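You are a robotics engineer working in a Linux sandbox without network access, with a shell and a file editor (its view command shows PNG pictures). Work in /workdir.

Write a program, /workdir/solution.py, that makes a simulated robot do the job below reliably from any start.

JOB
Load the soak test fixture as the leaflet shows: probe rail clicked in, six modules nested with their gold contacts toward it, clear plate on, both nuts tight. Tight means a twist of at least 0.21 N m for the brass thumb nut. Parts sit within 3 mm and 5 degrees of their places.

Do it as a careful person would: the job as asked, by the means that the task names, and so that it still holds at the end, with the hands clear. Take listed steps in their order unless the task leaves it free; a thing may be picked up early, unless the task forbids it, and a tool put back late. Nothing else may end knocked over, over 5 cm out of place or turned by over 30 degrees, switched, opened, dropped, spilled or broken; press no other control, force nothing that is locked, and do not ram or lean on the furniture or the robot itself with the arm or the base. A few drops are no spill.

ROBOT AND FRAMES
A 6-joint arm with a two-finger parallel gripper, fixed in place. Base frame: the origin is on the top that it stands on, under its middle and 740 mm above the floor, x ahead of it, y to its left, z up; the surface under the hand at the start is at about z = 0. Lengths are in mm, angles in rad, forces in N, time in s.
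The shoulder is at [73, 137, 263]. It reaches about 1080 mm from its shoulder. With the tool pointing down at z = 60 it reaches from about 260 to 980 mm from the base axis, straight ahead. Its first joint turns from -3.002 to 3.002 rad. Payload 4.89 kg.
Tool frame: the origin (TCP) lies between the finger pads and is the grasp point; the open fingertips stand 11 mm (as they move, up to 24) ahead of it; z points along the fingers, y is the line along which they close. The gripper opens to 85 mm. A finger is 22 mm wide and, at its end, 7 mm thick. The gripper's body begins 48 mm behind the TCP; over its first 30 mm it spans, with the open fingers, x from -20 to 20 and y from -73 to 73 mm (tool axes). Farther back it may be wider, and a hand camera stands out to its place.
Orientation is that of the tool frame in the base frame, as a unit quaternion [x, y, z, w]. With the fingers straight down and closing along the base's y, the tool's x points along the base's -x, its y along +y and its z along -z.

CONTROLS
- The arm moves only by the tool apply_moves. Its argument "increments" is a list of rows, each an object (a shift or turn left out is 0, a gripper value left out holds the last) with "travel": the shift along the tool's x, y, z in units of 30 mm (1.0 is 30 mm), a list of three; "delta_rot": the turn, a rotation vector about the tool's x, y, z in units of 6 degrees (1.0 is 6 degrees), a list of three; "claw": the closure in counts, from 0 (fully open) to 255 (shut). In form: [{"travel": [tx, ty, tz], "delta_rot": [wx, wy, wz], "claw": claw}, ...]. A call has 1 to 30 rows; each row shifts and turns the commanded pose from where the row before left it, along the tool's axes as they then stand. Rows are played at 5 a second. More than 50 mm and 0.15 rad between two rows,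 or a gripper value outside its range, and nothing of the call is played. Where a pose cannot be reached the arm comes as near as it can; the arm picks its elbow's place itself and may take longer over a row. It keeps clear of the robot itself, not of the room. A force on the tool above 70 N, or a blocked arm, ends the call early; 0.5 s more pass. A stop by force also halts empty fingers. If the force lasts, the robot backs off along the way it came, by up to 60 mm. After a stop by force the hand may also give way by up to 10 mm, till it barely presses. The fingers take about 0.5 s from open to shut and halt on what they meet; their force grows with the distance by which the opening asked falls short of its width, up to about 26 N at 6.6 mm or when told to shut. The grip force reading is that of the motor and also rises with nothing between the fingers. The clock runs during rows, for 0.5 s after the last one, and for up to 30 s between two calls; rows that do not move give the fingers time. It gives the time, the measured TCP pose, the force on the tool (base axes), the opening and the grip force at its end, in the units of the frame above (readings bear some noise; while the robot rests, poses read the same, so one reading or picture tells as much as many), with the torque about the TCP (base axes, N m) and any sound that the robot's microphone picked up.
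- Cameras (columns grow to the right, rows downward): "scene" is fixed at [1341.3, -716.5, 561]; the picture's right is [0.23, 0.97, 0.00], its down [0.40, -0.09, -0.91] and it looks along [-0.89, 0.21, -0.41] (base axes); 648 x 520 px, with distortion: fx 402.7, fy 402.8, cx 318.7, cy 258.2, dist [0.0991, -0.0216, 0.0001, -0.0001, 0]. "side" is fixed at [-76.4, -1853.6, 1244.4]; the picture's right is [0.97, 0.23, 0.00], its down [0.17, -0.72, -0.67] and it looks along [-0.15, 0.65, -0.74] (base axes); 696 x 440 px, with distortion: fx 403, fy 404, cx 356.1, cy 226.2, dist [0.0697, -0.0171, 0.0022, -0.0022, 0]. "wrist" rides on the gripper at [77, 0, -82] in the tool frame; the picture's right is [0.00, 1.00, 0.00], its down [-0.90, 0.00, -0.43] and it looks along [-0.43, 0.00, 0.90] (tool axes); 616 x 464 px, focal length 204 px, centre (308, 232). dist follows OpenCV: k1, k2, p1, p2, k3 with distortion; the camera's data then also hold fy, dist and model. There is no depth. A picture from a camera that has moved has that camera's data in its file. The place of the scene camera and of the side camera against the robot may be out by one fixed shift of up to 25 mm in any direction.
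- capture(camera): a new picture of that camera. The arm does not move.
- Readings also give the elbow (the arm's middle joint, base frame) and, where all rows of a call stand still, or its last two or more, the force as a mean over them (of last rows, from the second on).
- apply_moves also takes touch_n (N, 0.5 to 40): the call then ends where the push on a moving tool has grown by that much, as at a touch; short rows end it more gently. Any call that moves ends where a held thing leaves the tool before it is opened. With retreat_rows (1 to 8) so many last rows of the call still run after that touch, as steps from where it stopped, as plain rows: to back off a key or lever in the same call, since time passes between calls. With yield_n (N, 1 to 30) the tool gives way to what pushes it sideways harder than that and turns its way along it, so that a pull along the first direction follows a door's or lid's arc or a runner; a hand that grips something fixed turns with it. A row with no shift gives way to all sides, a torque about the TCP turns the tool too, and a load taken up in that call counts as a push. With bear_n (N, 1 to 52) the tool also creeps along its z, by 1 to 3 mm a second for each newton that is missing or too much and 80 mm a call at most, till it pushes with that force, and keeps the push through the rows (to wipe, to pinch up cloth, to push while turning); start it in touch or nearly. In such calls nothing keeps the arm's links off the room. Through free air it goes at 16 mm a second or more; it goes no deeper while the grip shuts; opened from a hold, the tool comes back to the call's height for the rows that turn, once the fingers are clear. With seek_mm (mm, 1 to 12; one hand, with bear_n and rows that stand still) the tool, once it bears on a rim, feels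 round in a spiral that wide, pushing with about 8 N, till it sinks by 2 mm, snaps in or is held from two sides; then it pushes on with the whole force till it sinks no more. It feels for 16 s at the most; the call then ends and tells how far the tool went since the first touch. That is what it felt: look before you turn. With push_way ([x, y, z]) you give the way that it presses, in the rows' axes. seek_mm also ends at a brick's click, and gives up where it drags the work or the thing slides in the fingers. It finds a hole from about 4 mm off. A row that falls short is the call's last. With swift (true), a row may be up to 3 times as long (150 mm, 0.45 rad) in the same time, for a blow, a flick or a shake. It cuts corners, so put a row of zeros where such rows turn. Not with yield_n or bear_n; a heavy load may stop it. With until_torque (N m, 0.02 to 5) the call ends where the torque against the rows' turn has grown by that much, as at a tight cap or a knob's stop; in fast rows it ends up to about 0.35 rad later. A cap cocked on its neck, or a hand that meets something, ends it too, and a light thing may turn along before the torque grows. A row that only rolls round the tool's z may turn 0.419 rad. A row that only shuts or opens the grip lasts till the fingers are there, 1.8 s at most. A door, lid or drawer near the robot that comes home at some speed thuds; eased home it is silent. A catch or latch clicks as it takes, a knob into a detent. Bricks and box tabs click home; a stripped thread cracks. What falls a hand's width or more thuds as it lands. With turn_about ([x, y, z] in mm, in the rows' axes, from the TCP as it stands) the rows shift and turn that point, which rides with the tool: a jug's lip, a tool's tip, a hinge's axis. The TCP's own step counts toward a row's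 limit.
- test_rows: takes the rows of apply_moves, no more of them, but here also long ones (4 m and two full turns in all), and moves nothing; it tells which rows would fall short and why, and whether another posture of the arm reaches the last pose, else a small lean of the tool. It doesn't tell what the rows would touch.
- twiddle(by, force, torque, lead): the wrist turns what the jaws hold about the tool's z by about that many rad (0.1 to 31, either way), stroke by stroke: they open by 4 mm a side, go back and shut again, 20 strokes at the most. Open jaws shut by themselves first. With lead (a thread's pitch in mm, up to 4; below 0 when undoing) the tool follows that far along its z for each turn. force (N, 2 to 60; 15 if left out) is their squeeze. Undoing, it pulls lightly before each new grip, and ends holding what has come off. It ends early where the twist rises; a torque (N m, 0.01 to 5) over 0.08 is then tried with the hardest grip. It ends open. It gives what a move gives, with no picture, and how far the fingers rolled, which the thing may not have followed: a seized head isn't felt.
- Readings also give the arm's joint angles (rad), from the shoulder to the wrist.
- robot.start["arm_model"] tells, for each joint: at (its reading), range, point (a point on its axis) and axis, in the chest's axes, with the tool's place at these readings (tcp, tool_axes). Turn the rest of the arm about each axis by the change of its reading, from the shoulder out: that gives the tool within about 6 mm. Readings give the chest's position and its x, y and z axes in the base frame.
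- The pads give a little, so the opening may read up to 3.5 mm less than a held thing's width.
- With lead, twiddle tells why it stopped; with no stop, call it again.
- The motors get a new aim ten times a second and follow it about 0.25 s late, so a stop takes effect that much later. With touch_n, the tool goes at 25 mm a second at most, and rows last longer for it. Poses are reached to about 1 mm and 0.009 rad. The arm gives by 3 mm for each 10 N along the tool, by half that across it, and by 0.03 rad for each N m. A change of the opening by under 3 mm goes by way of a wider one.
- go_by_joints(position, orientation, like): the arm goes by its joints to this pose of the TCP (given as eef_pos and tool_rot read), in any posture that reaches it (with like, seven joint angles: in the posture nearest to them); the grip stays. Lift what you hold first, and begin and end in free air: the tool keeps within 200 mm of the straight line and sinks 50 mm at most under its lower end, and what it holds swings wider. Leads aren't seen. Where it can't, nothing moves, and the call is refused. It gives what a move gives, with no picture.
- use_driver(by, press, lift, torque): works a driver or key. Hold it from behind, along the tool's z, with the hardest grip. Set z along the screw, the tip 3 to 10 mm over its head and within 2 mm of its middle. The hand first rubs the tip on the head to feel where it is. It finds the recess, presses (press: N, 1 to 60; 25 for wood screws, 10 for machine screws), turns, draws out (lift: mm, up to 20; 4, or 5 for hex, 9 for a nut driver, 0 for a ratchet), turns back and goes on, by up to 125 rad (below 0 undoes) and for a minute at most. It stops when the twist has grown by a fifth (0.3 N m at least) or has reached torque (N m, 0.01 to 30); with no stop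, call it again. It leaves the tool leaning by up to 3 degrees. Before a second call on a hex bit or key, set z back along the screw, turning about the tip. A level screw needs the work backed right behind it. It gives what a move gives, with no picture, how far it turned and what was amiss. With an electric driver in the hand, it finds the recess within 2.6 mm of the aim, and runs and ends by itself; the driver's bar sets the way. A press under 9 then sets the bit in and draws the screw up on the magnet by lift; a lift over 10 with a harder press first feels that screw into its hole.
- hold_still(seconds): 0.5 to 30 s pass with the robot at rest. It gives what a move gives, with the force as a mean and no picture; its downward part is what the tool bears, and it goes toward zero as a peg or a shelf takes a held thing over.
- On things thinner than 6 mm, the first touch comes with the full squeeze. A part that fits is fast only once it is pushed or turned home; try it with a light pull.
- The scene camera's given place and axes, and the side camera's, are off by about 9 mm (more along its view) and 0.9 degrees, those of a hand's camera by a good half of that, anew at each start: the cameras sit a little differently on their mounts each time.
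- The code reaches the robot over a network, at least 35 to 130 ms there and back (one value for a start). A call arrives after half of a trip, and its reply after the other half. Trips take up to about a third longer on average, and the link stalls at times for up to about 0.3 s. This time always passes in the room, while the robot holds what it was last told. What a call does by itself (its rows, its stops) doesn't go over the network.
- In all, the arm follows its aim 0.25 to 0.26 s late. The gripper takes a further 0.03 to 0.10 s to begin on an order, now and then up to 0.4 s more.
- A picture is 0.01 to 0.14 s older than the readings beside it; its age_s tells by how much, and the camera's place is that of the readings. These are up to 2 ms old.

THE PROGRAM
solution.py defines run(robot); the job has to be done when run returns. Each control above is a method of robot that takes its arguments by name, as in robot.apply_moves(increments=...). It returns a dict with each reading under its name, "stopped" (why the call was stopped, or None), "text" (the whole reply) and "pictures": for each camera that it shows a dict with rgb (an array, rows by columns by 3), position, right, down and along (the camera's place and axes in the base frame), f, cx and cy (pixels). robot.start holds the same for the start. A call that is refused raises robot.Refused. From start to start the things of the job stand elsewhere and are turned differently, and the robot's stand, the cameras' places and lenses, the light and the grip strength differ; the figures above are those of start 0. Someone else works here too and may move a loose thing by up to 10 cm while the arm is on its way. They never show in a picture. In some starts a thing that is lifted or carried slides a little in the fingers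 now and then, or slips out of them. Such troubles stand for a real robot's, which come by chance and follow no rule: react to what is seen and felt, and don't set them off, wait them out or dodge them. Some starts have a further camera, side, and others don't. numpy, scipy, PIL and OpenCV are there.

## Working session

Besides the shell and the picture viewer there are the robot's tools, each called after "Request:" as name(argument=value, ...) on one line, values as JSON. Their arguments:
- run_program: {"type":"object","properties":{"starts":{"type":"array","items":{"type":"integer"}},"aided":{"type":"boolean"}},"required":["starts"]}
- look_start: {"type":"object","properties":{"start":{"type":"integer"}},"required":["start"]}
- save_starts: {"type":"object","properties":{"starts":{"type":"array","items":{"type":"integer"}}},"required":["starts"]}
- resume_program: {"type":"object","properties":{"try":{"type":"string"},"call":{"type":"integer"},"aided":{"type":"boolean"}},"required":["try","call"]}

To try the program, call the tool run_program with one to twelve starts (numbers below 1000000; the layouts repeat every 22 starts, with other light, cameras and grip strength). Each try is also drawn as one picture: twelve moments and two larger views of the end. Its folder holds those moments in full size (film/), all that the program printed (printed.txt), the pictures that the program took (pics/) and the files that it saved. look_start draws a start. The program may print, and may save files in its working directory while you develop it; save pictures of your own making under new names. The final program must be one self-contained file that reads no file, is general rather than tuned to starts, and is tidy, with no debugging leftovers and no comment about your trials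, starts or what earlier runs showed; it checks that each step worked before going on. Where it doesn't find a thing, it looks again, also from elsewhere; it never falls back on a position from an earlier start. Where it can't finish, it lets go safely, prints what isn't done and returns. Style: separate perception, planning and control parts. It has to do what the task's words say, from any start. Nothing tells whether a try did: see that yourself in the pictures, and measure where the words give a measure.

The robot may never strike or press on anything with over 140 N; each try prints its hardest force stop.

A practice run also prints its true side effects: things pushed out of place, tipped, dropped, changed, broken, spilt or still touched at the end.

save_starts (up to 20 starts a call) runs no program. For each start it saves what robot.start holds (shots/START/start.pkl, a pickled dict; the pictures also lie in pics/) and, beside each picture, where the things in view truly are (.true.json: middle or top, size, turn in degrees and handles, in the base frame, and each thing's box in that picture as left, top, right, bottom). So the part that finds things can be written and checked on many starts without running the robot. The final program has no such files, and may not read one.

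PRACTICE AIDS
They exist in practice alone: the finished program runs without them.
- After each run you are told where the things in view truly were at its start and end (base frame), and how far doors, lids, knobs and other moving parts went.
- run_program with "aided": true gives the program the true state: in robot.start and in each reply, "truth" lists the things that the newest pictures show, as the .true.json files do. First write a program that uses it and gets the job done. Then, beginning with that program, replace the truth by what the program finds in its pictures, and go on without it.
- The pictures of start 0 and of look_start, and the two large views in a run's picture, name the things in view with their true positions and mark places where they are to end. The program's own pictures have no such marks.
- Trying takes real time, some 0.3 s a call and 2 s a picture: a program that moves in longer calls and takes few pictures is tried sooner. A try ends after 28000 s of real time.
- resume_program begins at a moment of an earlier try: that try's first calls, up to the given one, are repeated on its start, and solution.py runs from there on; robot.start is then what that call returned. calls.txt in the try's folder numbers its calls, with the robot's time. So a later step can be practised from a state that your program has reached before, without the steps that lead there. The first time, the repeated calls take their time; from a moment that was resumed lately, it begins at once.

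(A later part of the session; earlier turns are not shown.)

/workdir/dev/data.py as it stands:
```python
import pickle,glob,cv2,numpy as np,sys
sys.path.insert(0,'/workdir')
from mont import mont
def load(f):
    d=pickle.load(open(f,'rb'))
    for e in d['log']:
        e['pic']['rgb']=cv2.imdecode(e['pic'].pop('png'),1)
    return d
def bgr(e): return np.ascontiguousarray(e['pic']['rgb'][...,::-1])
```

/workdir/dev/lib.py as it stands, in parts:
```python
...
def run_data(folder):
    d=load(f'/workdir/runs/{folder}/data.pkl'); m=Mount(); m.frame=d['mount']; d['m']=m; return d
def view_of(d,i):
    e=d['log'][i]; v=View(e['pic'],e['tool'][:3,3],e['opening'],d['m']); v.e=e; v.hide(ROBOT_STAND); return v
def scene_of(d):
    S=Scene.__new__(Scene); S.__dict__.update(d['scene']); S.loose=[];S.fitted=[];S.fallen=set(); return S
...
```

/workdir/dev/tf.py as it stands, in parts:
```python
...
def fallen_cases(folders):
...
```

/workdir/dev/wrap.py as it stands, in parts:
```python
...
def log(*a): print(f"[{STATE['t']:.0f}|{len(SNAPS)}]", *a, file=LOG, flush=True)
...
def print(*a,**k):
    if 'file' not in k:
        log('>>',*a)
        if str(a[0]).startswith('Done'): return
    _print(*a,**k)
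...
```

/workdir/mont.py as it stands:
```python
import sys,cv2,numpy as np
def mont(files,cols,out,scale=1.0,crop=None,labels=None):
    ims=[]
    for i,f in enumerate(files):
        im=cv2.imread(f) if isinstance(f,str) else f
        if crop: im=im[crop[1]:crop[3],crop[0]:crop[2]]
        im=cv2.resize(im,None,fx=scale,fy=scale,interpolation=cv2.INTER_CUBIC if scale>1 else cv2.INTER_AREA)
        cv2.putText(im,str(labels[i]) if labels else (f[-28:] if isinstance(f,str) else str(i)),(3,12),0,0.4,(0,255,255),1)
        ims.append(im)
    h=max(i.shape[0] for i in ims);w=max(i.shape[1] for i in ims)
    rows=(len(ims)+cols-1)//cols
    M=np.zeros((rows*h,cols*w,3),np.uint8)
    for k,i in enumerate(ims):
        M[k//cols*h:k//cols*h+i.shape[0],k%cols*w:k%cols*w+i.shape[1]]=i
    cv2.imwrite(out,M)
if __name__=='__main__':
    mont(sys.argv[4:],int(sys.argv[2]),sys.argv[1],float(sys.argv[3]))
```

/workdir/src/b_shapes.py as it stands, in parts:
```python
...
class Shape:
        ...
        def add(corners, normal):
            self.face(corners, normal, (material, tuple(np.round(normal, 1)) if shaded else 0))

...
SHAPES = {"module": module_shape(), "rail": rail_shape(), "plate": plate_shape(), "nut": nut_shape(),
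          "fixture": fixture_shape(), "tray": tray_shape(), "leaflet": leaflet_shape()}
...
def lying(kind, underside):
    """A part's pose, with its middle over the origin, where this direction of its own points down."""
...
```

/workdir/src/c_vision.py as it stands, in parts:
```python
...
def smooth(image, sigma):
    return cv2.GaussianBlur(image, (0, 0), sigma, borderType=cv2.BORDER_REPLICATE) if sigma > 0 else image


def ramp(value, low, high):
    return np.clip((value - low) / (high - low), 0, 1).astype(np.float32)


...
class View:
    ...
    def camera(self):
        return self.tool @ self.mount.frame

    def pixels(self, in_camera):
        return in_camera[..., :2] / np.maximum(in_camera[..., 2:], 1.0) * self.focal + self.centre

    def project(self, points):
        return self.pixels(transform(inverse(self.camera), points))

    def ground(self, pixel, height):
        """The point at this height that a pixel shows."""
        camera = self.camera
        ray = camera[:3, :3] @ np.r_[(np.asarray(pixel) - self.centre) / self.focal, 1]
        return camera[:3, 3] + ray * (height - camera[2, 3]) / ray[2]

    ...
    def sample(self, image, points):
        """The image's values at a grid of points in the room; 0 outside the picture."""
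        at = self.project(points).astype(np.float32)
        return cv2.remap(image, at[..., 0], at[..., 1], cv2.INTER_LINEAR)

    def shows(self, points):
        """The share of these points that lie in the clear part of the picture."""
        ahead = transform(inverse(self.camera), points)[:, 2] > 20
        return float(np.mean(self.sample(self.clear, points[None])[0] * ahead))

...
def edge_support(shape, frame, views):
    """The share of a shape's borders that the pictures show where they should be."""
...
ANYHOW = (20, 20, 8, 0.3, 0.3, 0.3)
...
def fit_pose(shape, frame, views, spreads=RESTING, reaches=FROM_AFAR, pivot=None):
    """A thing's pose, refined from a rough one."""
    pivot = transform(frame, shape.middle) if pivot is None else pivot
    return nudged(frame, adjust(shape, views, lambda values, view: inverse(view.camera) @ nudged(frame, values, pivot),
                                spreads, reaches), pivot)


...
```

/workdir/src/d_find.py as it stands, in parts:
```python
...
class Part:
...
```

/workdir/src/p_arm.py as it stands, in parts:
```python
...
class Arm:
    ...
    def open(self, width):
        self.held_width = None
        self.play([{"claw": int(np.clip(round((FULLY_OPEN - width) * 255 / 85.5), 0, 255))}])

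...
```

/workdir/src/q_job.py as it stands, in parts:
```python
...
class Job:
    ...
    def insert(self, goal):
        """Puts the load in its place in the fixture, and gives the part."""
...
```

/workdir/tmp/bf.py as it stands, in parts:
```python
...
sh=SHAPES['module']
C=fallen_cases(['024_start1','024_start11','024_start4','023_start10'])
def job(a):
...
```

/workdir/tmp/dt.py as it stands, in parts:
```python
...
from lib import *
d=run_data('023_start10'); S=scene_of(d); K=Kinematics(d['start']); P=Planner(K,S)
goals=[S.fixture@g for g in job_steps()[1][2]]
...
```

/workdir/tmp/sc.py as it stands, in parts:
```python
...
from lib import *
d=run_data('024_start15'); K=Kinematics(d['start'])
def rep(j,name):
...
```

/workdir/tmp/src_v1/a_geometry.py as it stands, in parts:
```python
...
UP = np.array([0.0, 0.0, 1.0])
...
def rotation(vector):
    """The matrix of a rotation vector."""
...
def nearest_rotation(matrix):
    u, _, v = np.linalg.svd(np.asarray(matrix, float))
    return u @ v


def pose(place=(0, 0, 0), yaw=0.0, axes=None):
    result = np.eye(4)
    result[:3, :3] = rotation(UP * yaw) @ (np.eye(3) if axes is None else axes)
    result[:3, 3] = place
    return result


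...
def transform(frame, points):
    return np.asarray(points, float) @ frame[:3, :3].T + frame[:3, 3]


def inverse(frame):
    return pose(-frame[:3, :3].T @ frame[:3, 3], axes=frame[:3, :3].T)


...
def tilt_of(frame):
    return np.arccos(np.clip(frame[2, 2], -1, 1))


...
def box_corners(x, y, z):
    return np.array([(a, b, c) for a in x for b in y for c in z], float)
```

Request:
run_program(starts=[58,59,60,61,62,64,65,66], aided=true)

```text
start 58: the program ran to its end; ended at 377 s after 251 calls; force stops 0; side effects: none; picture: runs/032_start58/film.png
truly, at the start (base frame, mm): silver sensor module middle [928.0, -403.0, 14.0], turned -171.0 degrees; silver sensor module middle [583.0, -436.0, 14.0], turned -24.0 degrees; silver sensor module middle [473.0, -426.0, 14.0], turned 117.0 degrees; silver sensor module middle [663.0, -223.0, 14.0], turned 123.0 degrees; silver sensor module middle [794.0, -436.0, 14.0], turned -52.0 degrees; silver sensor module middle [770.0, -306.0, 18.0], turned -32.0 degrees; clear hold-down plate middle [151.0, -338.0, 19.0], turned 86.0 degrees; white probe rail middle [367.0, -120.0, 13.0], turned -153.0 degrees; brass thumb nut middle [532.0, -79.0, 7.0], turned 92.0 degrees; brass thumb nut middle [724.0, -143.0, 7.0], turned 153.0 degrees
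truly, at the end (base frame, mm): silver sensor module middle [928.0, -403.0, 14.0], turned -171.0 degrees; silver sensor module middle [455.0, -456.0, 14.0], turned 164.0 degrees; silver sensor module middle [420.0, -318.0, 30.0], turned 179.0 degrees; silver sensor module middle [540.0, -242.0, 43.0], turned 175.0 degrees; silver sensor module middle [794.0, -436.0, 14.0], turned -52.0 degrees; silver sensor module middle [565.0, -324.0, 33.0], turned 0.0 degrees; clear hold-down plate middle [151.0, -338.0, 19.0], turned 86.0 degrees; white probe rail middle [480.0, -275.0, 27.0], turned -180.0 degrees; brass thumb nut middle [532.0, -79.0, 7.0], turned 92.0 degrees; brass thumb nut middle [724.0, -143.0, 7.0], turned 153.0 degrees; leaflet middle [484.0, -580.0, 133.0], turned 179.0 degrees; pink antistatic tray middle [765.0, -330.0, 5.0], turned -180.0 degrees

start 59: the program ran to its end; ended at 374 s after 238 calls; force stops 0; side effects: none; picture: runs/032_start59/film.png
truly, at the start (base frame, mm): silver sensor module middle [926.0, 413.0, 14.0], turned 119.0 degrees; silver sensor module middle [703.0, 189.0, 14.0], turned -20.0 degrees; silver sensor module middle [651.0, 66.0, 14.0], turned 26.0 degrees; silver sensor module middle [754.0, 293.0, 18.0], turned -167.0 degrees; silver sensor module middle [705.0, 100.0, 14.0], turned -164.0 degrees; silver sensor module middle [455.0, 265.0, 14.0], turned 33.0 degrees; clear hold-down plate middle [282.0, -39.0, 19.0], turned -121.0 degrees; white probe rail middle [462.0, -126.0, 13.0], turned 52.0 degrees; brass thumb nut middle [592.0, 336.0, 7.0], turned 69.0 degrees; brass thumb nut middle [638.0, 373.0, 7.0], turned 73.0 degrees
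truly, at the end (base frame, mm): silver sensor module middle [926.0, 413.0, 14.0], turned 119.0 degrees; silver sensor module middle [492.0, 98.0, 54.0], turned -135.0 degrees; silver sensor module middle [522.0, 72.0, 30.0], turned -135.0 degrees; silver sensor module middle [754.0, 293.0, 18.0], turned -167.0 degrees; silver sensor module middle [512.0, -119.0, 14.0], turned 92.0 degrees; silver sensor module middle [537.0, 20.0, 23.0], turned -25.0 degrees; clear hold-down plate middle [282.0, -39.0, 19.0], turned -121.0 degrees; white probe rail middle [534.0, 145.0, 27.0], turned 45.0 degrees; brass thumb nut middle [592.0, 336.0, 7.0], turned 69.0 degrees; brass thumb nut middle [638.0, 373.0, 7.0], turned 73.0 degrees; leaflet middle [737.0, -83.0, 133.0], turned -135.0 degrees; pink antistatic tray middle [774.0, 308.0, 5.0], turned -135.0 degrees

start 60: the program ran to its end; ended at 387 s after 253 calls; force stops 0; side effects: none; picture: runs/032_start60/film.png
truly, at the start (base frame, mm): silver sensor module middle [713.0, -436.0, 14.0], turned 137.0 degrees; silver sensor module middle [512.0, -26.0, 14.0], turned 151.0 degrees; silver sensor module middle [360.0, -377.0, 14.0], turned -69.0 degrees; silver sensor module middle [583.0, -404.0, 14.0], turned -154.0 degrees; silver sensor module middle [831.0, -360.0, 18.0], turned 132.0 degrees; silver sensor module middle [466.0, -435.0, 14.0], turned -85.0 degrees; clear hold-down plate middle [169.0, -305.0, 19.0], turned -158.0 degrees; white probe rail middle [295.0, -448.0, 13.0], turned -179.0 degrees; brass thumb nut middle [662.0, -33.0, 7.0], turned 42.0 degrees; brass thumb nut middle [712.0, -88.0, 7.0], turned -138.0 degrees; leaflet middle [480.0, -579.0, 133.0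], turned 180.0 degrees; pink antistatic tray middle [777.0, -316.0, 5.0], turned 178.0 degrees
truly, at the end (base frame, mm): silver sensor module middle [401.0, -284.0, 54.0], turned 180.0 degrees; silver sensor module middle [510.0, -242.0, 31.0], turned 180.0 degrees; silver sensor module middle [360.0, -377.0, 14.0], turned -69.0 degrees; silver sensor module middle [436.0, -162.0, 20.0], turned -114.0 degrees; silver sensor module middle [831.0, -360.0, 18.0], turned 132.0 degrees; silver sensor module middle [420.0, -317.0, 30.0], turned -180.0 degrees; clear hold-down plate middle [169.0, -305.0, 19.0], turned -158.0 degrees; white probe rail middle [480.0, -275.0, 27.0], turned -180.0 degrees; brass thumb nut middle [662.0, -33.0, 7.0], turned 42.0 degrees; brass thumb nut middle [712.0, -88.0, 7.0], turned -138.0 degrees; leaflet middle [480.0, -579.0, 133.0], turned 180.0 degrees; pink antistatic tray middle [777.0, -316.0, 5.0], turned 178.0 degrees
Trying again: the fingers missed the module.

start 61: the program ran to its end; ended at 520 s after 352 calls; force stops 0; side effects: none; picture: runs/032_start61/film.png
truly, at the start (base frame, mm): silver sensor module middle [832.0, 222.0, 14.0], turned -44.0 degrees; silver sensor module middle [638.0, 87.0, 14.0], turned -6.0 degrees; silver sensor module middle [873.0, -60.0, 14.0], turned -40.0 degrees; silver sensor module middle [754.0, 219.0, 14.0], turned -2.0 degrees; silver sensor module middle [602.0, -18.0, 14.0], turned -39.0 degrees; silver sensor module middle [456.0, 259.0, 14.0], turned -29.0 degrees; clear hold-down plate middle [286.0, 248.0, 19.0], turned -113.0 degrees; white probe rail middle [311.0, -6.0, 13.0], turned 168.0 degrees; brass thumb nut middle [538.0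, -13.0, 7.0], turned -31.0 degrees; brass thumb nut middle [713.0, 291.0, 7.0], turned -83.0 degrees; leaflet middle [476.0, -173.0, 133.0], turned 177.0 degrees
truly, at the end (base frame, mm): silver sensor module middle [547.0, 110.0, 56.0], turned 2.0 degrees; silver sensor module middle [457.0, 163.0, 33.0], turned 0.0 degrees; silver sensor module middle [444.0, 239.0, 14.0], turned -46.0 degrees; silver sensor module middle [540.0, 83.0, 30.0], turned -180.0 degrees; silver sensor module middle [480.0, 82.0, 30.0], turned -180.0 degrees; silver sensor module middle [419.0, 83.0, 30.0], turned -180.0 degrees; clear hold-down plate middle [286.0, 248.0, 19.0], turned -113.0 degrees; white probe rail middle [480.0, 125.0, 27.0], turned -180.0 degrees; brass thumb nut middle [538.0, -13.0, 7.0], turned -31.0 degrees; brass thumb nut middle [713.0, 291.0, 7.0], turned -83.0 degrees; leaflet middle [476.0, -173.0, 133.0], turned 177.0 degrees

start 62: the program ran to its end; ended at 305 s after 211 calls; force stops 0; side effects: none; picture: runs/032_start62/film.png
truly, at the start (base frame, mm): silver sensor module middle [723.0, -366.0, 18.0], turned -162.0 degrees; silver sensor module middle [777.0, -448.0, 14.0], turned 79.0 degrees; silver sensor module middle [359.0, -413.0, 14.0], turned 45.0 degrees; silver sensor module middle [851.0, -483.0, 14.0], turned 159.0 degrees; silver sensor module middle [826.0, -154.0, 14.0], turned 170.0 degrees; silver sensor module middle [468.0, -419.0, 14.0], turned 160.0 degrees; clear hold-down plate middle [169.0, -261.0, 19.0], turned 173.0 degrees; white probe rail middle [189.0, -404.0, 13.0], turned 179.0 degrees; brass thumb nut middle [753.0, -191.0, 7.0], turned -34.0 degrees; brass thumb nut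 middle [481.0, -113.0, 7.0], turned -150.0 degrees; leaflet middle [439.0, -574.0, 133.0], turned -178.0 degrees
truly, at the end (base frame, mm): silver sensor module middle [420.0, -125.0, 15.0], turned -79.0 degrees; silver sensor module middle [777.0, -448.0, 14.0], turned 79.0 degrees; silver sensor module middle [465.0, -162.0, 20.0], turned -74.0 degrees; silver sensor module middle [851.0, -483.0, 14.0], turned 159.0 degrees; silver sensor module middle [826.0, -154.0, 14.0], turned 170.0 degrees; silver sensor module middle [525.0, -158.0, 14.0], turned -145.0 degrees; clear hold-down plate middle [169.0, -261.0, 19.0], turned 173.0 degrees; white probe rail middle [480.0, -275.0, 27.0], turned -180.0 degrees; brass thumb nut middle [753.0, -191.0, 7.0], turned -34.0 degrees; brass thumb nut middle [480.0, -112.0, 7.0], turned -149.0 degrees; leaflet middle [439.0, -574.0, 133.0], turned -178.0 degrees; pink antistatic tray middle [760.0, -329.0, 5.0], turned -179.0 degrees

start 64: the program ran to its end; ended at 370 s after 243 calls; force stops 0; side effects: none; picture: runs/032_start64/film.png
truly, at the start (base frame, mm): silver sensor module middle [891.0, 174.0, 14.0], turned -7.0 degrees; silver sensor module middle [812.0, 305.0, 18.0], turned 110.0 degrees; silver sensor module middle [798.0, 169.0, 14.0], turned -14.0 degrees; silver sensor module middle [674.0, 107.0, 14.0], turned 63.0 degrees; silver sensor module middle [604.0, 449.0, 14.0], turned -24.0 degrees; silver sensor module middle [526.0, 376.0, 14.0], turned 70.0 degrees; clear hold-down plate middle [309.0, -188.0, 19.0], turned -142.0 degrees; white probe rail middle [576.0, -1.0, 13.0], turned -122.0 degrees; brass thumb nut middle [315.0, 174.0, 7.0], turned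 -166.0 degrees; brass thumb nut middle [536.0, 277.0, 7.0], turned 44.0 degrees; leaflet middle [728.0, -99.0, 133.0], turned -136.0 degrees
truly, at the end (base frame, mm): silver sensor module middle [891.0, 174.0, 14.0], turned -7.0 degrees; silver sensor module middle [812.0, 305.0, 18.0], turned 110.0 degrees; silver sensor module middle [505.0, 119.0, 54.0], turned -138.0 degrees; silver sensor module middle [486.0, 37.0, 30.0], turned -135.0 degrees; silver sensor module middle [423.0, 95.0, 33.0], turned -136.0 degrees; silver sensor module middle [377.0, 231.0, 15.0], turned -42.0 degrees; clear hold-down plate middle [309.0, -188.0, 19.0], turned -142.0 degrees; white probe rail middle [499.0, 110.0, 27.0], turned -135.0 degrees; brass thumb nut middle [315.0, 174.0, 7.0], turned -166.0 degrees; brass thumb nut middle [536.0, 277.0, 7.0], turned 44.0 degrees; leaflet middle [728.0, -99.0, 133.0], turned -136.0 degrees; pink antistatic tray middle [739.0, 272.0, 5.0], turned -135.0 degrees

start 65: the program ran to its end; ended at 673 s after 373 calls; force stops 0; side effects: none; picture: runs/032_start65/film.png
truly, at the start (base frame, mm): silver sensor module middle [559.0, -343.0, 14.0], turned -169.0 degrees; silver sensor module middle [832.0, -201.0, 14.0], turned -3.0 degrees; silver sensor module middle [657.0, -442.0, 14.0], turned 2.0 degrees; silver sensor module middle [469.0, -407.0, 14.0], turned -123.0 degrees; silver sensor module middle [649.0, -116.0, 14.0], turned -57.0 degrees; silver sensor module middle [341.0, -433.0, 14.0], turned -18.0 degrees; clear hold-down plate middle [81.0, -287.0, 19.0], turned 178.0 degrees; white probe rail middle [110.0, -392.0, 13.0], turned -178.0 degrees; brass thumb nut middle [443.0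, -143.0, 7.0], turned 79.0 degrees; brass thumb nut middle [499.0, -118.0, 7.0], turned 16.0 degrees; pink antistatic tray middle [717.0, -301.0, 5.0], turned 180.0 degrees
truly, at the end (base frame, mm): silver sensor module middle [327.0, -229.0, 32.0], turned 19.0 degrees; silver sensor module middle [832.0, -201.0, 14.0], turned -3.0 degrees; silver sensor module middle [409.0, -312.0, 38.0], turned -171.0 degrees; silver sensor module middle [321.0, -317.0, 30.0], turned -180.0 degrees; silver sensor module middle [412.0, -240.0, 33.0], turned -173.0 degrees; silver sensor module middle [380.0, -318.0, 30.0], turned -180.0 degrees; clear hold-down plate middle [81.0, -287.0, 19.0], turned 178.0 degrees; white probe rail middle [380.0, -275.0, 27.0], turned -180.0 degrees; brass thumb nut middle [443.0, -143.0, 7.0], turned 79.0 degrees; brass thumb nut middle [499.0, -118.0, 7.0], turned 16.0 degrees; leaflet middle [380.0, -579.0, 133.0], turned -180.0 degrees; pink antistatic tray middle [717.0, -301.0, 5.0], turned 180.0 degrees
Trying again: the module is not where it was.
Trying again: the part slipped out of the fingers.

start 66: the program ran to its end; ended at 472 s after 292 calls; force stops 0; side effects: none; picture: runs/032_start66/film.png
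truly, at the start (base frame, mm): silver sensor module middle [373.0, 105.0, 18.0], turned 35.0 degrees; silver sensor module middle [247.0, -170.0, 14.0], turned -39.0 degrees; silver sensor module middle [659.0, -144.0, 14.0], turned 148.0 degrees; silver sensor module middle [212.0, -62.0, 14.0], turned -136.0 degrees; silver sensor module middle [325.0, -192.0, 14.0], turned 152.0 degrees; silver sensor module middle [370.0, -232.0, 14.0], turned -59.0 degrees; clear hold-down plate middle [540.0, -413.0, 19.0], turned -133.0 degrees; white probe rail middle [729.0, -303.0, 13.0], turned -18.0 degrees; brass thumb nut middle [381.0, -299.0, 7.0], turned -25.0 degrees; brass thumb nut middle [578.0, -29.0, 7.0], turned 157.0 degrees; leaflet middle [715.0, 43.0, 133.0], turned -44.0 degrees; pink antistatic tray middle [356.0, 94.0, 5.0], turned -36.0 degrees
truly, at the end (base frame, mm): silver sensor module middle [379.0, 108.0, 18.0], turned 33.0 degrees; silver sensor module middle [510.0, -247.0, 33.0], turned 135.0 degrees; silver sensor module middle [479.0, -101.0, 30.0], turned -45.0 degrees; silver sensor module middle [475.0, -238.0, 37.0], turned 163.0 degrees; silver sensor module middle [522.0, -143.0, 30.0], turned -45.0 degrees; silver sensor module middle [564.0, -186.0, 30.0], turned -45.0 degrees; clear hold-down plate middle [540.0, -413.0, 19.0], turned -133.0 degrees; white probe rail middle [491.0, -173.0, 27.0], turned -45.0 degrees; brass thumb nut middle [381.0, -299.0, 7.0], turned -25.0 degrees; brass thumb nut middle [578.0, -29.0, 7.0], turned 157.0 degrees; pink antistatic tray middle [356.0, 94.0, 5.0], turned -36.0 degrees; leaflet middle [715.0, 43.0, 133.0], turned -44.0 degrees
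```

```bash
cd /workdir; grep -h "DROP\|REST" runs/032_start*/log.txt | cut -c1-130 | grep -A1 DROP | grep -v "^--" | paste - - | sed 's/\[[0-9|]*\] //g' | cut -c1-160
cat > tmp/v2.py <<'E'
import sys; sys.path.insert(0,'/workdir/dev')
from lib import *
ims=[]
for st in sys.argv[1:]:
    d=run_data(f'032_start{st}'); S=scene_of(d)
    B=[i for i,e in enumerate(d['log']) if e['tag']==['before']]; A=[i for i,e in enumerate(d['log']) if e['tag']==['after2']]
    for k in (0,2):
        b,a=view_of(d,B[k]),view_of(d,A[k])
        sl=np.s_[60:330,150:470]
        ims.append(cv2.resize(a.rgb[sl][...,::-1].astype(np.uint8),None,fx=1.15,fy=1.15))
        df=np.abs(smooth(a.rgb,.8)-smooth(b.rgb,.8)).mean(2)
        ims.append(cv2.resize(np.dstack([(df[sl]*5).clip(0,255).astype(np.uint8)]*3),None,fx=1.15,fy=1.15))
mont(ims,4,'tmp/a.png')
E
python tmp/v2.py 58 61 65
```

```text
DROP at [ 36.   21.3 113.3] 15	REST
DROP at [-39.1   8.3 111.5] 30	REST
DROP at [ 43.  -64.3 113.9] 15	REST [ 85. -49.  33.]t86
DROP at [-26.7 -18.3 112.5] 30	REST [-86. -91.  23.]t83
DROP at [-36.  -53.7 115.7] 15	REST [-86. -91.  23.]t83
DROP at [-31.3  -8.7 125.5] 30	REST [-86. -91.  23.]t83
DROP at [ -4.3  91.1 113.6] 30	REST
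DROP at [-28.6 -22.  113.5] 30	REST
DROP at [-98.2 -37.1 114.2] 30	REST
DROP at [ 21.6 -14.6 112.9] 15	REST
DROP at [  7.6  31.8 113.6] 0	REST
DROP at [-122.1   18.3  107.4] 30	REST
DROP at [ 25.6  12.9 113.3] 0	REST [ 41. 112.  14.]t0
DROP at [110.   53.3 114.5] 30	REST [ 45. 117.  14.]t0
DROP at [-96.2  43.8 113.6] 30	REST [ 45. 117.  14.]t0
DROP at [ 24.4  32.2 114.2] 15	REST [  0. 172.  15.]t90
DROP at [  3.   -4.4 113.1] 0	REST [  0. 172.  15.]t90
DROP at [-43.4   9.1 113.2] 15	REST [  0. 172.  15.]t90
DROP at [ 18.6  47.2 111.9] 30	REST
DROP at [ 47.1  32.4 111.5] 0	REST
DROP at [-14.6   2.2 112.8] 15	REST
DROP at [-57.8  18.9 114.4] 15	REST
DROP at [-16.   47.2 116.9] 0	REST
```

View /workdir/tmp/a.png

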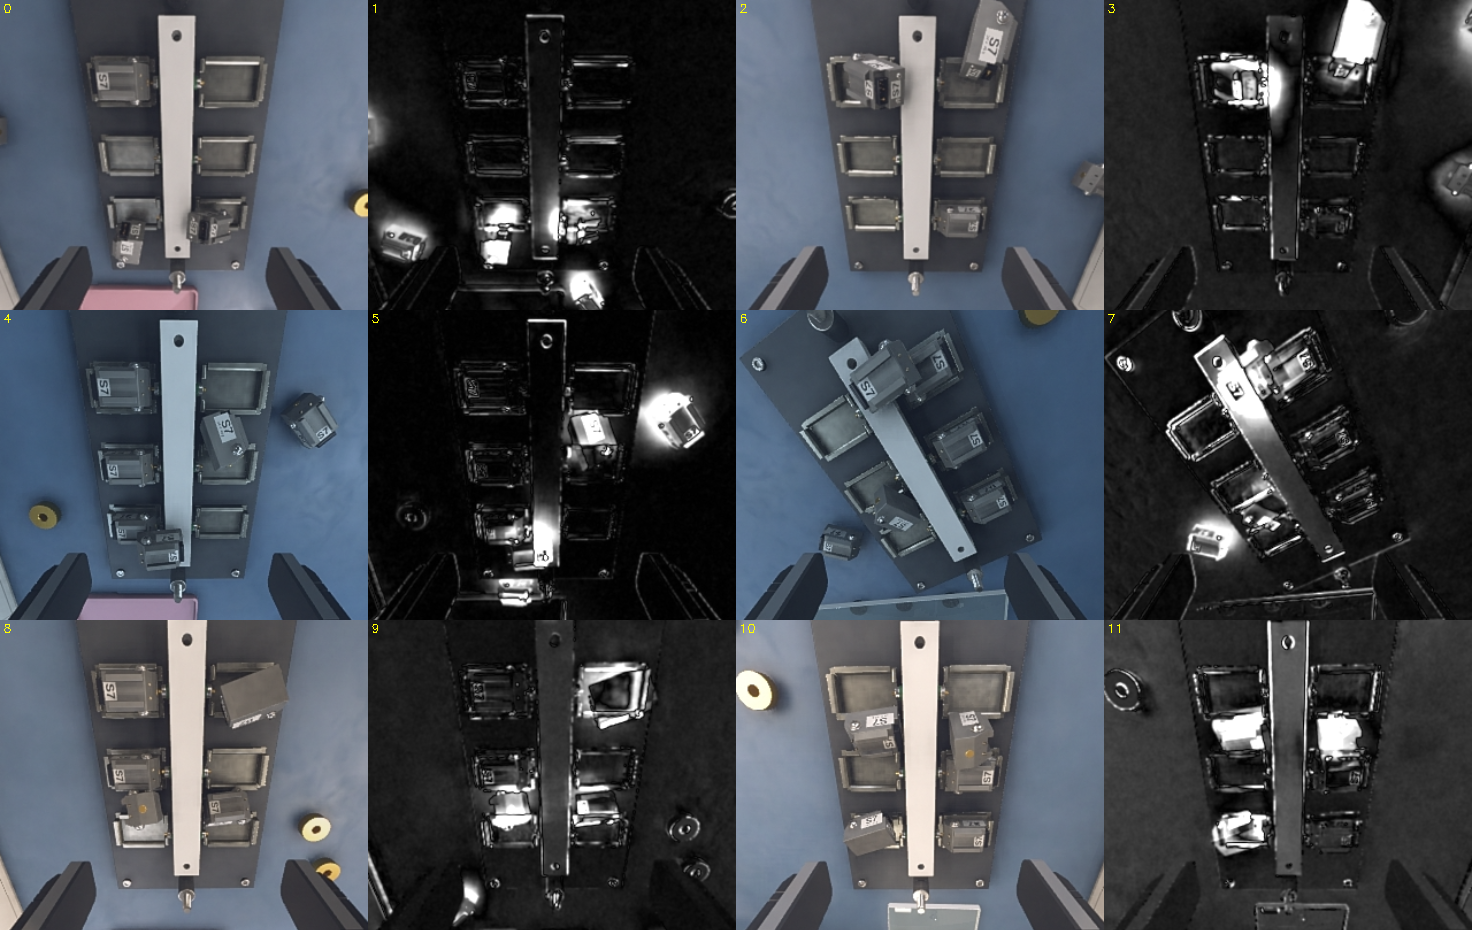

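```bash
cd /workdir; cat > dev/tx.py <<'E'
from lib import *
def fixture_cases():
    cases=[]
    for f in sorted(glob.glob('/workdir/runs/032_start*')):
        d=run_data(f.split('/')[-1]); S=scene_of(d); prev=[i for i,e in enumerate(d['log']) if e['tag']==['before']]
        S.fitted=[Part(k,fr) for k,fr in d['log'][prev[0]]['fitted']]
        known=[p.place for p in S.fitted]
        for j in range(3):
            ids=[i for i,e in enumerate(d['log']) if e['tag']==[f'after{j}']]
            if not ids: continue
            T={tuple(t['centre']):t for i in ids for t in d['log'][i]['truth'] if 'module' in t['name']}
            new=[t for t in T.values() if np.all(np.abs(transform(inverse(S.fixture),t['centre'])[:2])<(160,98)) and t['centre'][2]>18 and not any(np.linalg.norm(k-t['centre'])<6 for k in known)]
            known+=[np.array(t['centre']) for t in new]
            cases.append(dict(name=f'{f[-2:]}.{j}',d=d,S=S,before=prev,after=ids,truth=new[0] if new else None,others=list(known[len(S.fitted):len(known)-len(new)]))); prev=ids
    return cases
if __name__=='__main__':
    for c in fixture_cases():
        t=c['truth']; print(c['name'],len(c['before']),len(c['after']),t and (transform(inverse(c['S'].fixture),t['centre']).round(),t['tilt']))
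E
python dev/tx.py
```

```text
58.0 4 4 (array([60., 33., 43.]), 47)
58.1 4 4 None
58.2 4 4 (array([ 85., -49.,  33.]), 86)
59.0 4 4 (array([-86., -91.,  23.]), 83)
59.1 4 4 (array([-63.,  -4.,  54.]), 0)
59.2 4 4 None
60.0 4 4 None
60.1 4 4 (array([30., 33., 31.]), 68)
60.2 4 4 (array([-79.,  -9.,  54.]), 0)
61.0 4 4 (array([ 67., -15.,  56.]), 6)
61.1 4 4 (array([-27.,  60.,  33.]), 148)
61.2 4 4 (array([-23.,  38.,  33.]), 98)
62.0 4 4 None
62.1 4 4 None
62.2 4 4 None
64.0 4 4 None
64.1 4 4 (array([11.,  2., 54.]), 0)
64.2 4 4 (array([-64.,  43.,  33.]), 19)
65.0 4 4 (array([-53.,  46.,  32.]), 157)
65.1 4 4 (array([31., 35., 33.]), 37)
65.2 4 4 (array([ 29., -37.,  38.]), 88)
66.0 4 4 (array([-65.,  39.,  33.]), 78)
66.1 4 4 (array([-34.,  58.,  37.]), 106)
```

```bash
cd /workdir; cat > dev/px.py <<'E'
from tx import *
sh=SHAPES['module']
def aligned(old,new,height):
    """old picture warped to the new one's pose"""
    px=np.float32([[100,80],[516,80],[516,330],[100,330]])
    H=cv2.getPerspectiveTransform(old.project(np.array([new.ground(p,height) for p in px])).astype(np.float32),px)
    img=cv2.warpPerspective(old.rgb,H,tuple(map(int,new.size)),borderMode=cv2.BORDER_REPLICATE)
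    return img*np.median(new.rgb/(img+1),axis=(0,1))
def change(old,new):
    a=np.log(smooth(new.grey,.6)+15); b=np.log(smooth(aligned(old,new,25).mean(2),.6)+15); k=np.ones((3,3),np.uint8)
    return ramp(np.maximum(a-cv2.dilate(b,k),cv2.erode(b,k)-a),0.02,0.12)*new.clear
def rough_place(c,V,C):
    S=c['S']; g=np.stack(np.meshgrid(np.arange(-165,166,3.),np.arange(-105,106,3.),indexing='ij'),-1); best=(-1,None)
    B=[smooth(m,9) for m in C]
    for z in range(24,64,4):
        P=transform(S.fixture,np.dstack([g,np.full(g.shape[:2],z)]))
        w=np.array([v.sample(v.clear,P) for v in V]); s=np.array([v.sample(b,P) for v,b in zip(V,B)])
        sc=np.exp((np.log(s+.03)*w).sum(0)/(w.sum(0)+1e-6))*(w.sum(0)>1.9)
        i=np.unravel_index(np.argmax(sc),sc.shape)
        if sc[i]>best[0]: best=(sc[i],P[i])
    return best
def prep(c):
    O=[view_of(c['d'],i) for i in c['before']]; V=[view_of(c['d'],i) for i in c['after']]
    return O,V,[change(o,v) for o,v in zip(O,V)]
if __name__=='__main__':
    ims=[]
    for c in fixture_cases():
        O,V,C=prep(c); s,p=rough_place(c,V,C); t=c['truth']
        print(c['name'],f'{s:.2f}',t and (p-t['centre']).round(),end=' | ')
        if t:
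            for k in (0,2):
                v=V[k]; at=tuple(map(float,v.project(np.array(t['centre']))))
                for im in (v.rgb[...,::-1]*1.4,np.dstack([C[k]*255]*3)): ims.append(cv2.resize(cv2.getRectSubPix(im.astype(np.float32),(80,80),at),(160,160)).clip(0,255).astype(np.uint8))
    mont(ims,8,'tmp/a.png')
E
python dev/px.py
```

```text
58.0 0.89 [81.  3. -7.] | 58.1 0.52 None | 58.2 0.93 [ 8. -2. -5.] | 59.0 0.93 [-67. 210.  13.] | 59.1 0.90 [ -7.  -2. -14.] | 59.2 0.62 None | 60.0 0.93 None | 60.1 0.84 [-0.  0.  1.] | 60.2 0.85 [  4.   6. -10.] | 61.0 0.84 [ -7.  12. -16.] | 61.1 0.85 [ -3. -21.  -9.] | 61.2 0.94 [-10.  52.  -9.] | 62.0 0.96 None | 62.1 0.96 None | 62.2 0.93 None | 64.0 0.35 None | 64.1 0.91 [  2.  -1. -14.] | 64.2 0.75 [ 8. -3. -9.] | 65.0 1.01 [ 185. -145.    0.] | 65.1 0.77 [-1. -2. -9.] | 65.2 0.88 [  1.  -2. -10.] | 66.0 0.67 [-4. -0. 11.] | 66.1 0.73 [-3.  3. -9.] | 
```

View /workdir/tmp/a.png

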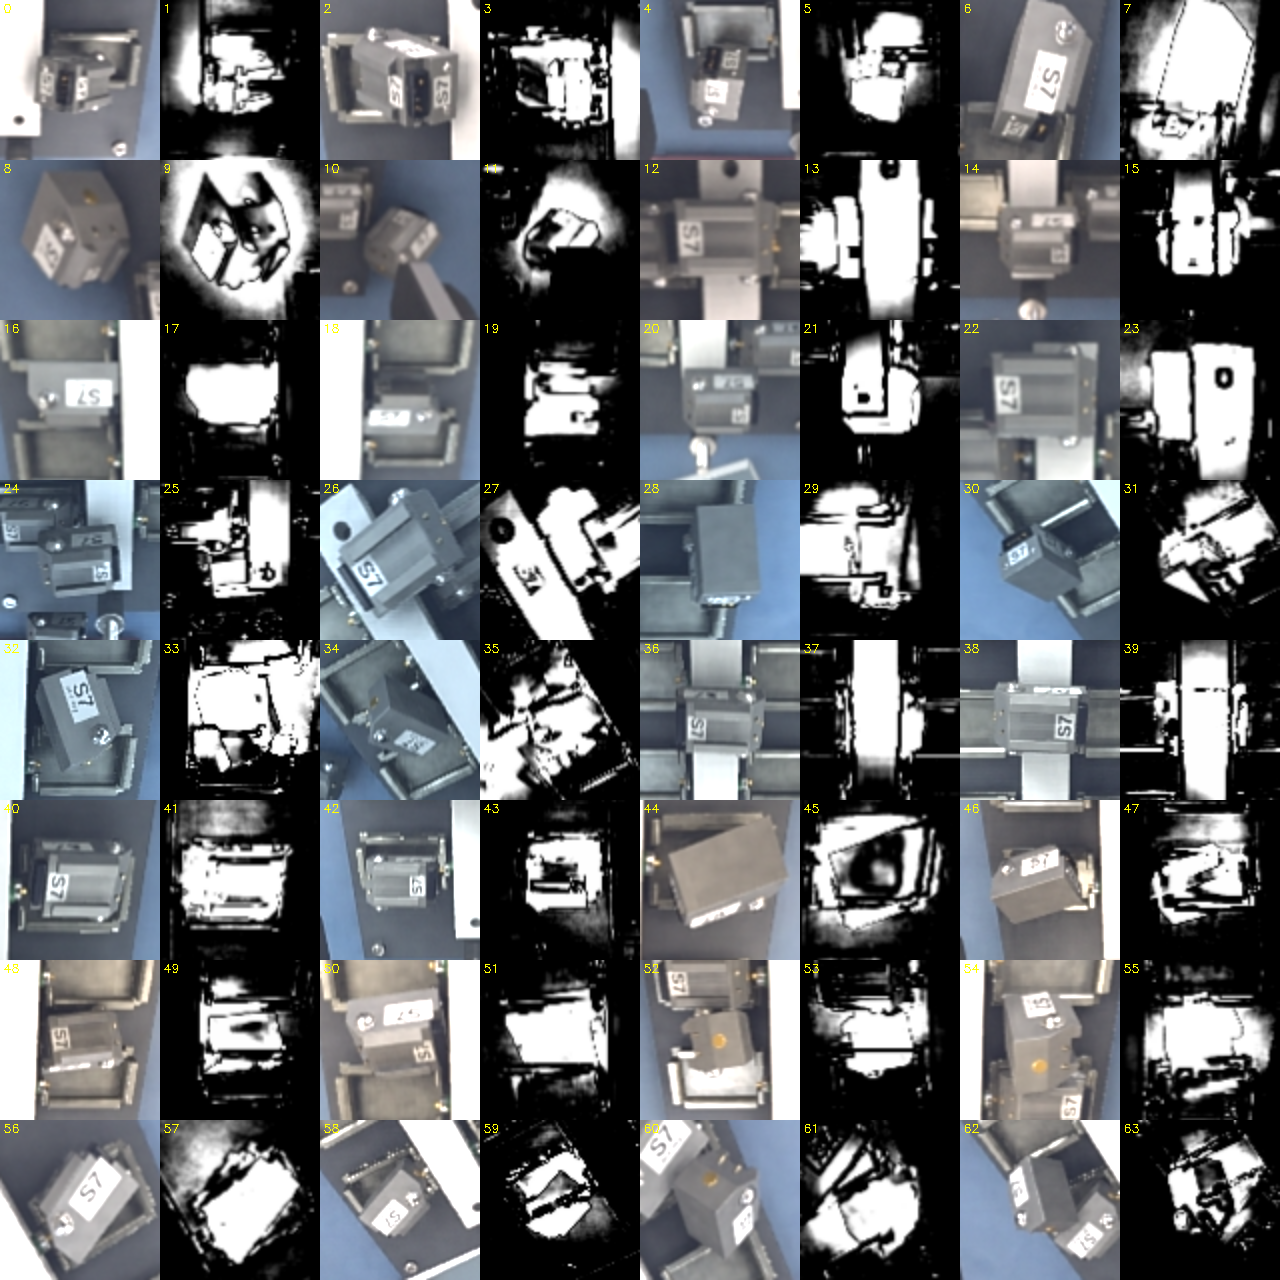

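```bash
cd /workdir; cat > dev/py.py <<'E'
from px import *
from multiprocessing import Pool
LO,HI,SG=[float(a) for a in (sys.argv[1:4] or (0.012,0.05,1.0))] if __name__=='__main__' else (0.012,0.05,1.0)
def field(rgb):
    im=np.log(smooth(rgb.astype(np.float32),.7)+15); gy,gx=np.gradient(im,axis=(0,1))
    f=np.mean((gx+1j*gy)**2,axis=2); m=np.sqrt(np.abs(f))
    return f/(np.abs(f)+1e-12)*ramp(m,LO,HI)
def new_field(old,new):
    a=field(new.rgb)
    if old is not None:
        b=field(aligned(old,new,25)); k=np.ones((2,2),np.uint8)
        a=a*(1-np.clip((a*np.conj(b)).real/(np.abs(a)**2+1e-3),0,1))
    a=a*new.clear
    return np.dstack([a.real,a.imag]).astype(np.float32)
def attitudes(step):
    n=int(4*np.pi/step**2); k=np.arange(n)+.5; z=1-2*k/n; a=k*np.pi*(3-5**.5)
    D=np.c_[np.sqrt(1-z*z)*np.cos(a),np.sqrt(1-z*z)*np.sin(a),z]
    return [rotation(UP*y)@lying('module',d)[:3,:3] for d in D for y in np.arange(0,2*np.pi,step)]
def rough2(c,V,F):
    S=c['S']; g=np.stack(np.meshgrid(np.arange(-150,151,3.),np.arange(-96,97,3.),indexing='ij'),-1); best=(-1,None)
    B=[smooth(np.linalg.norm(f,axis=2),10) for f in F]
    for z in range(26,64,4):
        P=transform(S.fixture,np.dstack([g,np.full(g.shape[:2],z)]))
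        w=np.array([v.sample(v.clear,P) for v in V]); s=np.array([v.sample(b,P) for v,b in zip(V,B)])
        sc=np.exp((np.log(s+.01)*w).sum(0)/(w.sum(0)+1e-6))*(w.sum(0)>1.9)
        i=np.unravel_index(np.argmax(sc),sc.shape)
        if sc[i]>best[0]: best=(sc[i],P[i])
    return best
M=sh.marks-sh.middle; N=sh.normals[sh.face_of]
def search(place,V,F,Rs,reach=15,cell=1.5):
    st=np.arange(-reach,reach+.1,cell); G=box_corners(st,st,st); pre=[]
    for v,f in zip(V,F):
        if v.shows(place+box_corners(*[(-12,12)]*3))<.7: continue
        cam=inverse(v.camera); p=transform(cam,place); at=v.pixels(p); r=int(27*v.focal/p[2]*np.linalg.norm(p)/p[2])+2
        mv=(v.project(place+G)-at); sl=int(np.abs(mv).max())+1; n=2*(r+sl)+1
        fs=smooth(f,SG); win=np.dstack([cv2.getRectSubPix(np.ascontiguousarray(fs[...,i]),(n,n),tuple(map(float,at))) for i in (0,1)])
        pre.append((v,cam[:3,:3],p,at,r,win,(mv+sl).astype(np.float32)[None]))
    out=[]
    for R in Rs:
        tot=0
        for v,Rc,p,at,r,win,mv in pre:
            Q=Rc@R; pts=M@Q.T+p; face=-np.sum((N@Q.T)*pts,axis=1)/np.linalg.norm(p); ok=face>0.1
            pts=pts[ok]; px=v.pixels(pts); t=v.pixels(pts+sh.tangents[ok]@Q.T)-px; t=t[:,0]+1j*t[:,1]; w=-t*t/(np.abs(t)+1e-9)*W[ok]
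            xy=np.clip(np.round(px-at+r),0,2*r).astype(int); idx=xy[:,1]*(2*r+1)+xy[:,0]
            T=np.dstack([np.bincount(idx,q,(2*r+1)**2).reshape(2*r+1,-1) for q in (w.real,w.imag)]).astype(np.float32)
            Ts=smooth(T,1.0)
            tot=tot+cv2.remap(cv2.matchTemplate(win,T,cv2.TM_CCORR),mv,None,cv2.INTER_LINEAR)[0]/np.sqrt(np.sum(Ts*T))
        i=np.argmax(tot); out.append((tot[i]/len(pre),R,place+G[i]))
    return sorted(out,key=lambda e:-e[0])
W=np.ones(len(M))
def job(n):
    c=CASES[n]; O=[view_of(c['d'],i) for i in c['before']]; V=[view_of(c['d'],i) for i in c['after']]; t=c['truth']
    F=[new_field(o,v) for o,v in zip(O,V)]; s,p=rough2(c,V,F); msg=f"{c['name']} {s:.2f} "
    if not t: return msg,None
    msg+=f"{(p-t['centre']).round()} "; t0=time.time()
    if np.abs(p-t['centre']).max()>14: p=np.array(t['centre'])+[5,-5,-6]
    R=search(p,V,F,RS); t1=time.time()
    fr=lambda e: pose(e[2]-e[1]@sh.middle,axes=e[1])
    fits=[fit_pose(sh,fr(e),V,ANYHOW,(3,2.5,2,1.5,1.5)) for e in R[:20]]; sup=[edge_support(sh,f,V) for f in fits]; k=int(np.argmax(sup))
    def err(f): return f"{np.linalg.norm(transform(f,sh.middle)-t['centre']):.0f}mm/{np.degrees(tilt_of(f))-t['tilt']:.0f}"
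    return msg+f"t{t['tilt']} top {R[0][0]:.1f} {err(fr(R[0]))} best#{k} {sup[k]:.2f} {err(fits[k])} {t1-t0:.0f}+{time.time()-t1:.0f}s",fits[k]
if __name__=='__main__':
    cv2.setNumThreads(1); CASES=fixture_cases(); RS=attitudes(0.3); print(len(RS)); res={}
    with Pool(2) as p:
        for n,(m,f) in enumerate(p.imap(job,range(len(CASES)))): print(m,flush=True); res[CASES[n]['name']]=f
    import pickle; pickle.dump(res,open('/workdir/tmp/fx.pkl','wb'))
E
OMP_NUM_THREADS=1 OPENBLAS_NUM_THREADS=1 python dev/py.py
```

```text
2919
58.0 0.65 [-3. -6.  3.] t47 top 8.1 2mm/8 best#1 0.74 1mm/1 174+5s
58.1 0.19 
58.2 0.64 [-1. -2.  1.] t86 top 9.0 3mm/4 best#9 0.76 1mm/1 177+7s
59.0 0.57 [ 3.  4. 15.] t83 top 9.1 1mm/-8 best#14 0.56 1mm/-0 168+7s
59.1 0.58 [ 6. -2.  0.] t0 top 9.9 0mm/7 best#9 0.61 1mm/0 173+5s
59.2 0.14 
60.0 0.51 
60.1 0.52 [-0. -3.  7.] t68 top 6.6 8mm/-43 best#15 0.63 1mm/1 145+7s
60.2 0.58 [ -5. -12.  -8.] t0 top 9.3 3mm/18 best#14 0.65 1mm/1 171+8s
Still running in the background as job /tmp/bash_jobs.1000/737d5bd93e77 (pid 7190).
```

```bash
sleep 200; cat /tmp/bash_jobs.1000/737d5bd93e77/stdout | tail -n +10
```

```text
60.2 0.58 [ -5. -12.  -8.] t0 top 9.3 3mm/18 best#14 0.65 1mm/1 171+8s
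61.0 0.67 [-1. 12. -2.] t6 top 12.0 3mm/1 best#17 0.75 1mm/0 135+5s
61.1 0.44 [15. -3. 13.] t148 top 6.6 3mm/-3 best#17 0.82 1mm/1 160+5s
61.2 0.61 [-10.  58.   1.] t98 top 6.4 11mm/-21 best#1 0.68 1mm/1 148+4s
62.0 0.69 
62.1 0.51 
62.2 0.27 
64.0 0.16 
64.1 0.59 [ 4. -3. -4.] t0 top 9.7 3mm/12 best#4 0.78 1mm/1 139+5s
64.2 0.55 [10. -5.  1.] t19 top 8.2 1mm/-7 best#3 0.68 1mm/-0 151+6s
65.0 0.39 [ 11. -13.   2.] t157 top 6.2 4mm/-2 best#0 0.77 1mm/1 150+5s
65.1 0.49 [ 2. -8.  1.] t37 top 6.7 2mm/6 best#9 0.66 1mm/-1 149+6s
65.2 0.40 [  1.  -8. -12.] t88 top 5.9 6mm/71 best#3 0.39 4mm/6 145+7s
66.0 0.50 [-1. -2.  5.] t78 top 7.2 5mm/-17 best#0 0.75 1mm/-0 166+6s
66.1 0.44 [-9.  1.  1.] t106 top 6.4 3mm/4 best#6 0.70 1mm/2 159+4s
```

```bash
cd /workdir; cat > dev/pz.py <<'E'
from tx import *
from multiprocessing import Pool
sh=SHAPES['module']
def level_grid(frame, half_sizes, cell):
    x, y = np.meshgrid(*(np.arange(-half, half + cell / 2, cell) for half in half_sizes))
    return transform(frame, np.dstack([x, y, 0 * x]))
def edge_field(view, points):
    down, along = np.gradient(np.log(smooth(view.sample(view.rgb, points), 0.7) + 15), axis=(0, 1))
    field = np.mean((along + 1j * down) ** 2, axis=2)
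    field *= ramp(np.sqrt(np.abs(field)), 0.012, 0.05) / (np.abs(field) + 1e-12) * view.sample(view.clear, points)
    if view.earlier is not None:
        field *= 1 - np.clip((field * edge_field(view.earlier, points).conj()).real / (np.abs(field) ** 2 + 1e-3), 0, 1)
    return field
def attitudes(step):
    n=int(4*np.pi/step**2); k=np.arange(n)+.5; z=1-2*k/n; a=k*np.pi*(3-5**.5)
    D=np.c_[np.sqrt(1-z*z)*np.cos(a),np.sqrt(1-z*z)*np.sin(a),z]
    return np.array([rotation(UP*y)@lying('module',d)[:3,:3] for d in D for y in np.arange(0,2*np.pi,step)],np.float32)
ATT=attitudes(float(sys.argv[1])); SG=float(sys.argv[2]); CELL=2
def any_attitude(shape, place, views, count):
    half, steps = 28 // CELL, np.arange(-18, 19, 2)
    side, shifts, scores = 2 * half + 1, box_corners(steps, steps, steps), 0
    marks, tangents, normals = (a[::2].T.astype(np.float32) for a in (shape.marks - shape.middle, shape.tangents, shape.normals[shape.face_of]))
    for view in views:
        ray = place - view.camera[:3, 3]
        axes = lying('module', -ray)[:3, :3].T
        field = ndimage.gaussian_filter(edge_field(view, level_grid(pose(place, axes=axes), (60, 60), 1)), SG)[::CELL, ::CELL]
        windows = np.lib.stride_tricks.sliding_window_view(field.astype(np.complex64), (side, side))
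        turned = axes.T.astype(np.float32) @ ATT
        at, along, facing = turned @ marks, turned @ tangents, (turned @ normals)[:, 2] < -0.1
        x, y = np.moveaxis(np.round(at[:, :2] / (1 + at[:, 2:] / np.linalg.norm(ray)) / CELL).astype(int) + half, 1, 0)
        along = along[:, 0] + 1j * along[:, 1]
        templates = np.zeros((len(ATT), side * side), np.complex64)
        np.add.at(templates, (np.arange(len(ATT))[:, None], y * side + x), -along * along / (np.abs(along) + 1e-6) * facing)
        templates /= np.linalg.norm(templates, axis=1, keepdims=True)
        match = templates.view(np.float32) @ np.ascontiguousarray(windows.reshape(-1, side * side)).view(np.float32).T
        x, y = (np.round(shifts @ axes[:, :2] / CELL).astype(int) + len(windows) // 2).T
        scores = scores + match[:, y * len(windows) + x]
    best = np.argsort(-scores.max(axis=1))[:count]
    return [pose(place + shifts[np.argmax(scores[i])] - ATT[i] @ shape.middle, axes=nearest_rotation(ATT[i])) for i in best]
def rough2(S,V):
    best=(-1,None)
    for z in range(28,62,8):
        P=level_grid(S.fixture@pose(UP*z),(160,104),1)
        w=np.array([v.sample(v.clear,P) for v in V]); s=np.array([smooth(np.abs(edge_field(v,P)),10) for v in V])
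        sc=np.exp((np.log(s+.01)*w).sum(0)/(w.sum(0)+1e-6))*(w.sum(0)>1.9)
        i=np.unravel_index(np.argmax(sc),sc.shape)
        if sc[i]>best[0]: best=(sc[i],P[i])
    return best
def run_case(name,p,V,t):
    t0=time.time(); R=any_attitude(sh,p,V,24); t1=time.time()
    fits=[fit_pose(sh,f,V,ANYHOW,(3,2.5,2,1.5,1.5)) for f in R]; sup=[edge_support(sh,f,V) for f in fits]; k=int(np.argmax(sup))
    def err(f): return f"{np.linalg.norm(transform(f,sh.middle)-t['centre']):.0f}/{np.degrees(tilt_of(f))-t['tilt']:.0f}"
    return f"{name} #{k}x{sum(s>sup[k]-.04 for s in sup)} {sup[k]:.2f} {err(fits[k])}"+(f' {t1-t0:.0f}+{time.time()-t1:.0f}s' if name[:4]=='58.0' else '')
def job(n):
    c=CASES[n]; V=[view_of(c['d'],i) for i in c['after']]; t=c['truth']
    for v,i in zip(V,c['before']): v.earlier=view_of(c['d'],i); v.earlier.earlier=None
    s,p=rough2(c['S'],V)
    if not t: return f"{c['name']} none {s:.2f}"
    e=np.abs(p-t['centre']).max()
    if e>25: p=np.array(t['centre'])+[5,-5,-6]
    return run_case(f"{c['name']}({s:.2f},{e:.0f})",p,[v for v in V if v.shows(p+box_corners(*[(-12,12)]*3))>.7],t)
def job2(n):
    f,k,V,S=BENCH[n]; V=V[:3]
    for v in V: v.earlier=None
    return run_case(f'b{n}',np.r_[np.array(k[0][:2])+[5,-4],18],V,dict(centre=k[0],tilt=k[1]))
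if __name__=='__main__':
    from tf import fallen_cases
    cv2.setNumThreads(1); CASES=fixture_cases(); BENCH=fallen_cases(['024_start1','024_start11','024_start4','023_start10']); print(len(ATT),len(sh.marks))
    with Pool(2) as p:
        print(' | '.join(p.map(job,range(len(CASES)),1)),flush=True); print(' | '.join(p.map(job2,range(len(BENCH)),1)))
E
export OMP_NUM_THREADS=1 OPENBLAS_NUM_THREADS=1; time python dev/pz.py 0.3 1.2
```

```text
2919 1986
58.0(0.63,7) #2x2 0.74 1/1 6+7s | 58.1 none 0.17 | 58.2(0.65,3) #9x4 0.77 1/1 | 59.0(0.64,15) #12x6 0.56 1/-0 | 59.1(0.62,215) #4x3 0.60 1/1 | 59.2 none 0.13 | 60.0 none 0.64 | 60.1(0.52,5) #6x1 0.63 1/1 | 60.2(0.56,10) #0x5 0.65 1/1 | 61.0(0.67,20) #4x4 0.75 1/0 | 61.1(0.41,15) #4x5 0.82 1/1 | 61.2(0.68,66) #18x2 0.68 1/1 | 62.0 none 0.77 | 62.1 none 0.67 | 62.2 none 0.40 | 64.0 none 0.16 | 64.1(0.59,4) #0x6 0.77 1/0 | 64.2(0.56,8) #15x4 0.68 1/0 | 65.0(0.39,12) #0x5 0.77 1/1 | 65.1(0.49,8) #6x4 0.66 1/-1 | 65.2(0.39,6) #10x2 0.51 1/-1 | 66.0(0.51,19) #10x3 0.75 1/-0 | 66.1(0.45,10) #21x4 0.70 1/2
b0 #2x4 0.74 1/-1 | b1 #6x5 0.78 1/1 | b2 #6x4 0.75 1/1 | b3 #5x2 0.78 1/0 | b4 #0x9 0.84 1/-2 | b5 #15x7 0.79 1/1 | b6 #0x4 0.68 1/-2 | b7 #10x4 0.24 9/5 | b8 #3x5 0.72 1/-2 | b9 #10x3 0.37 1/-0 | b10 #2x1 0.30 3/58 | b11 #1x3 0.68 1/-2
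real	3m0.729s
user	4m18.203s
sys	1m1.314s
```

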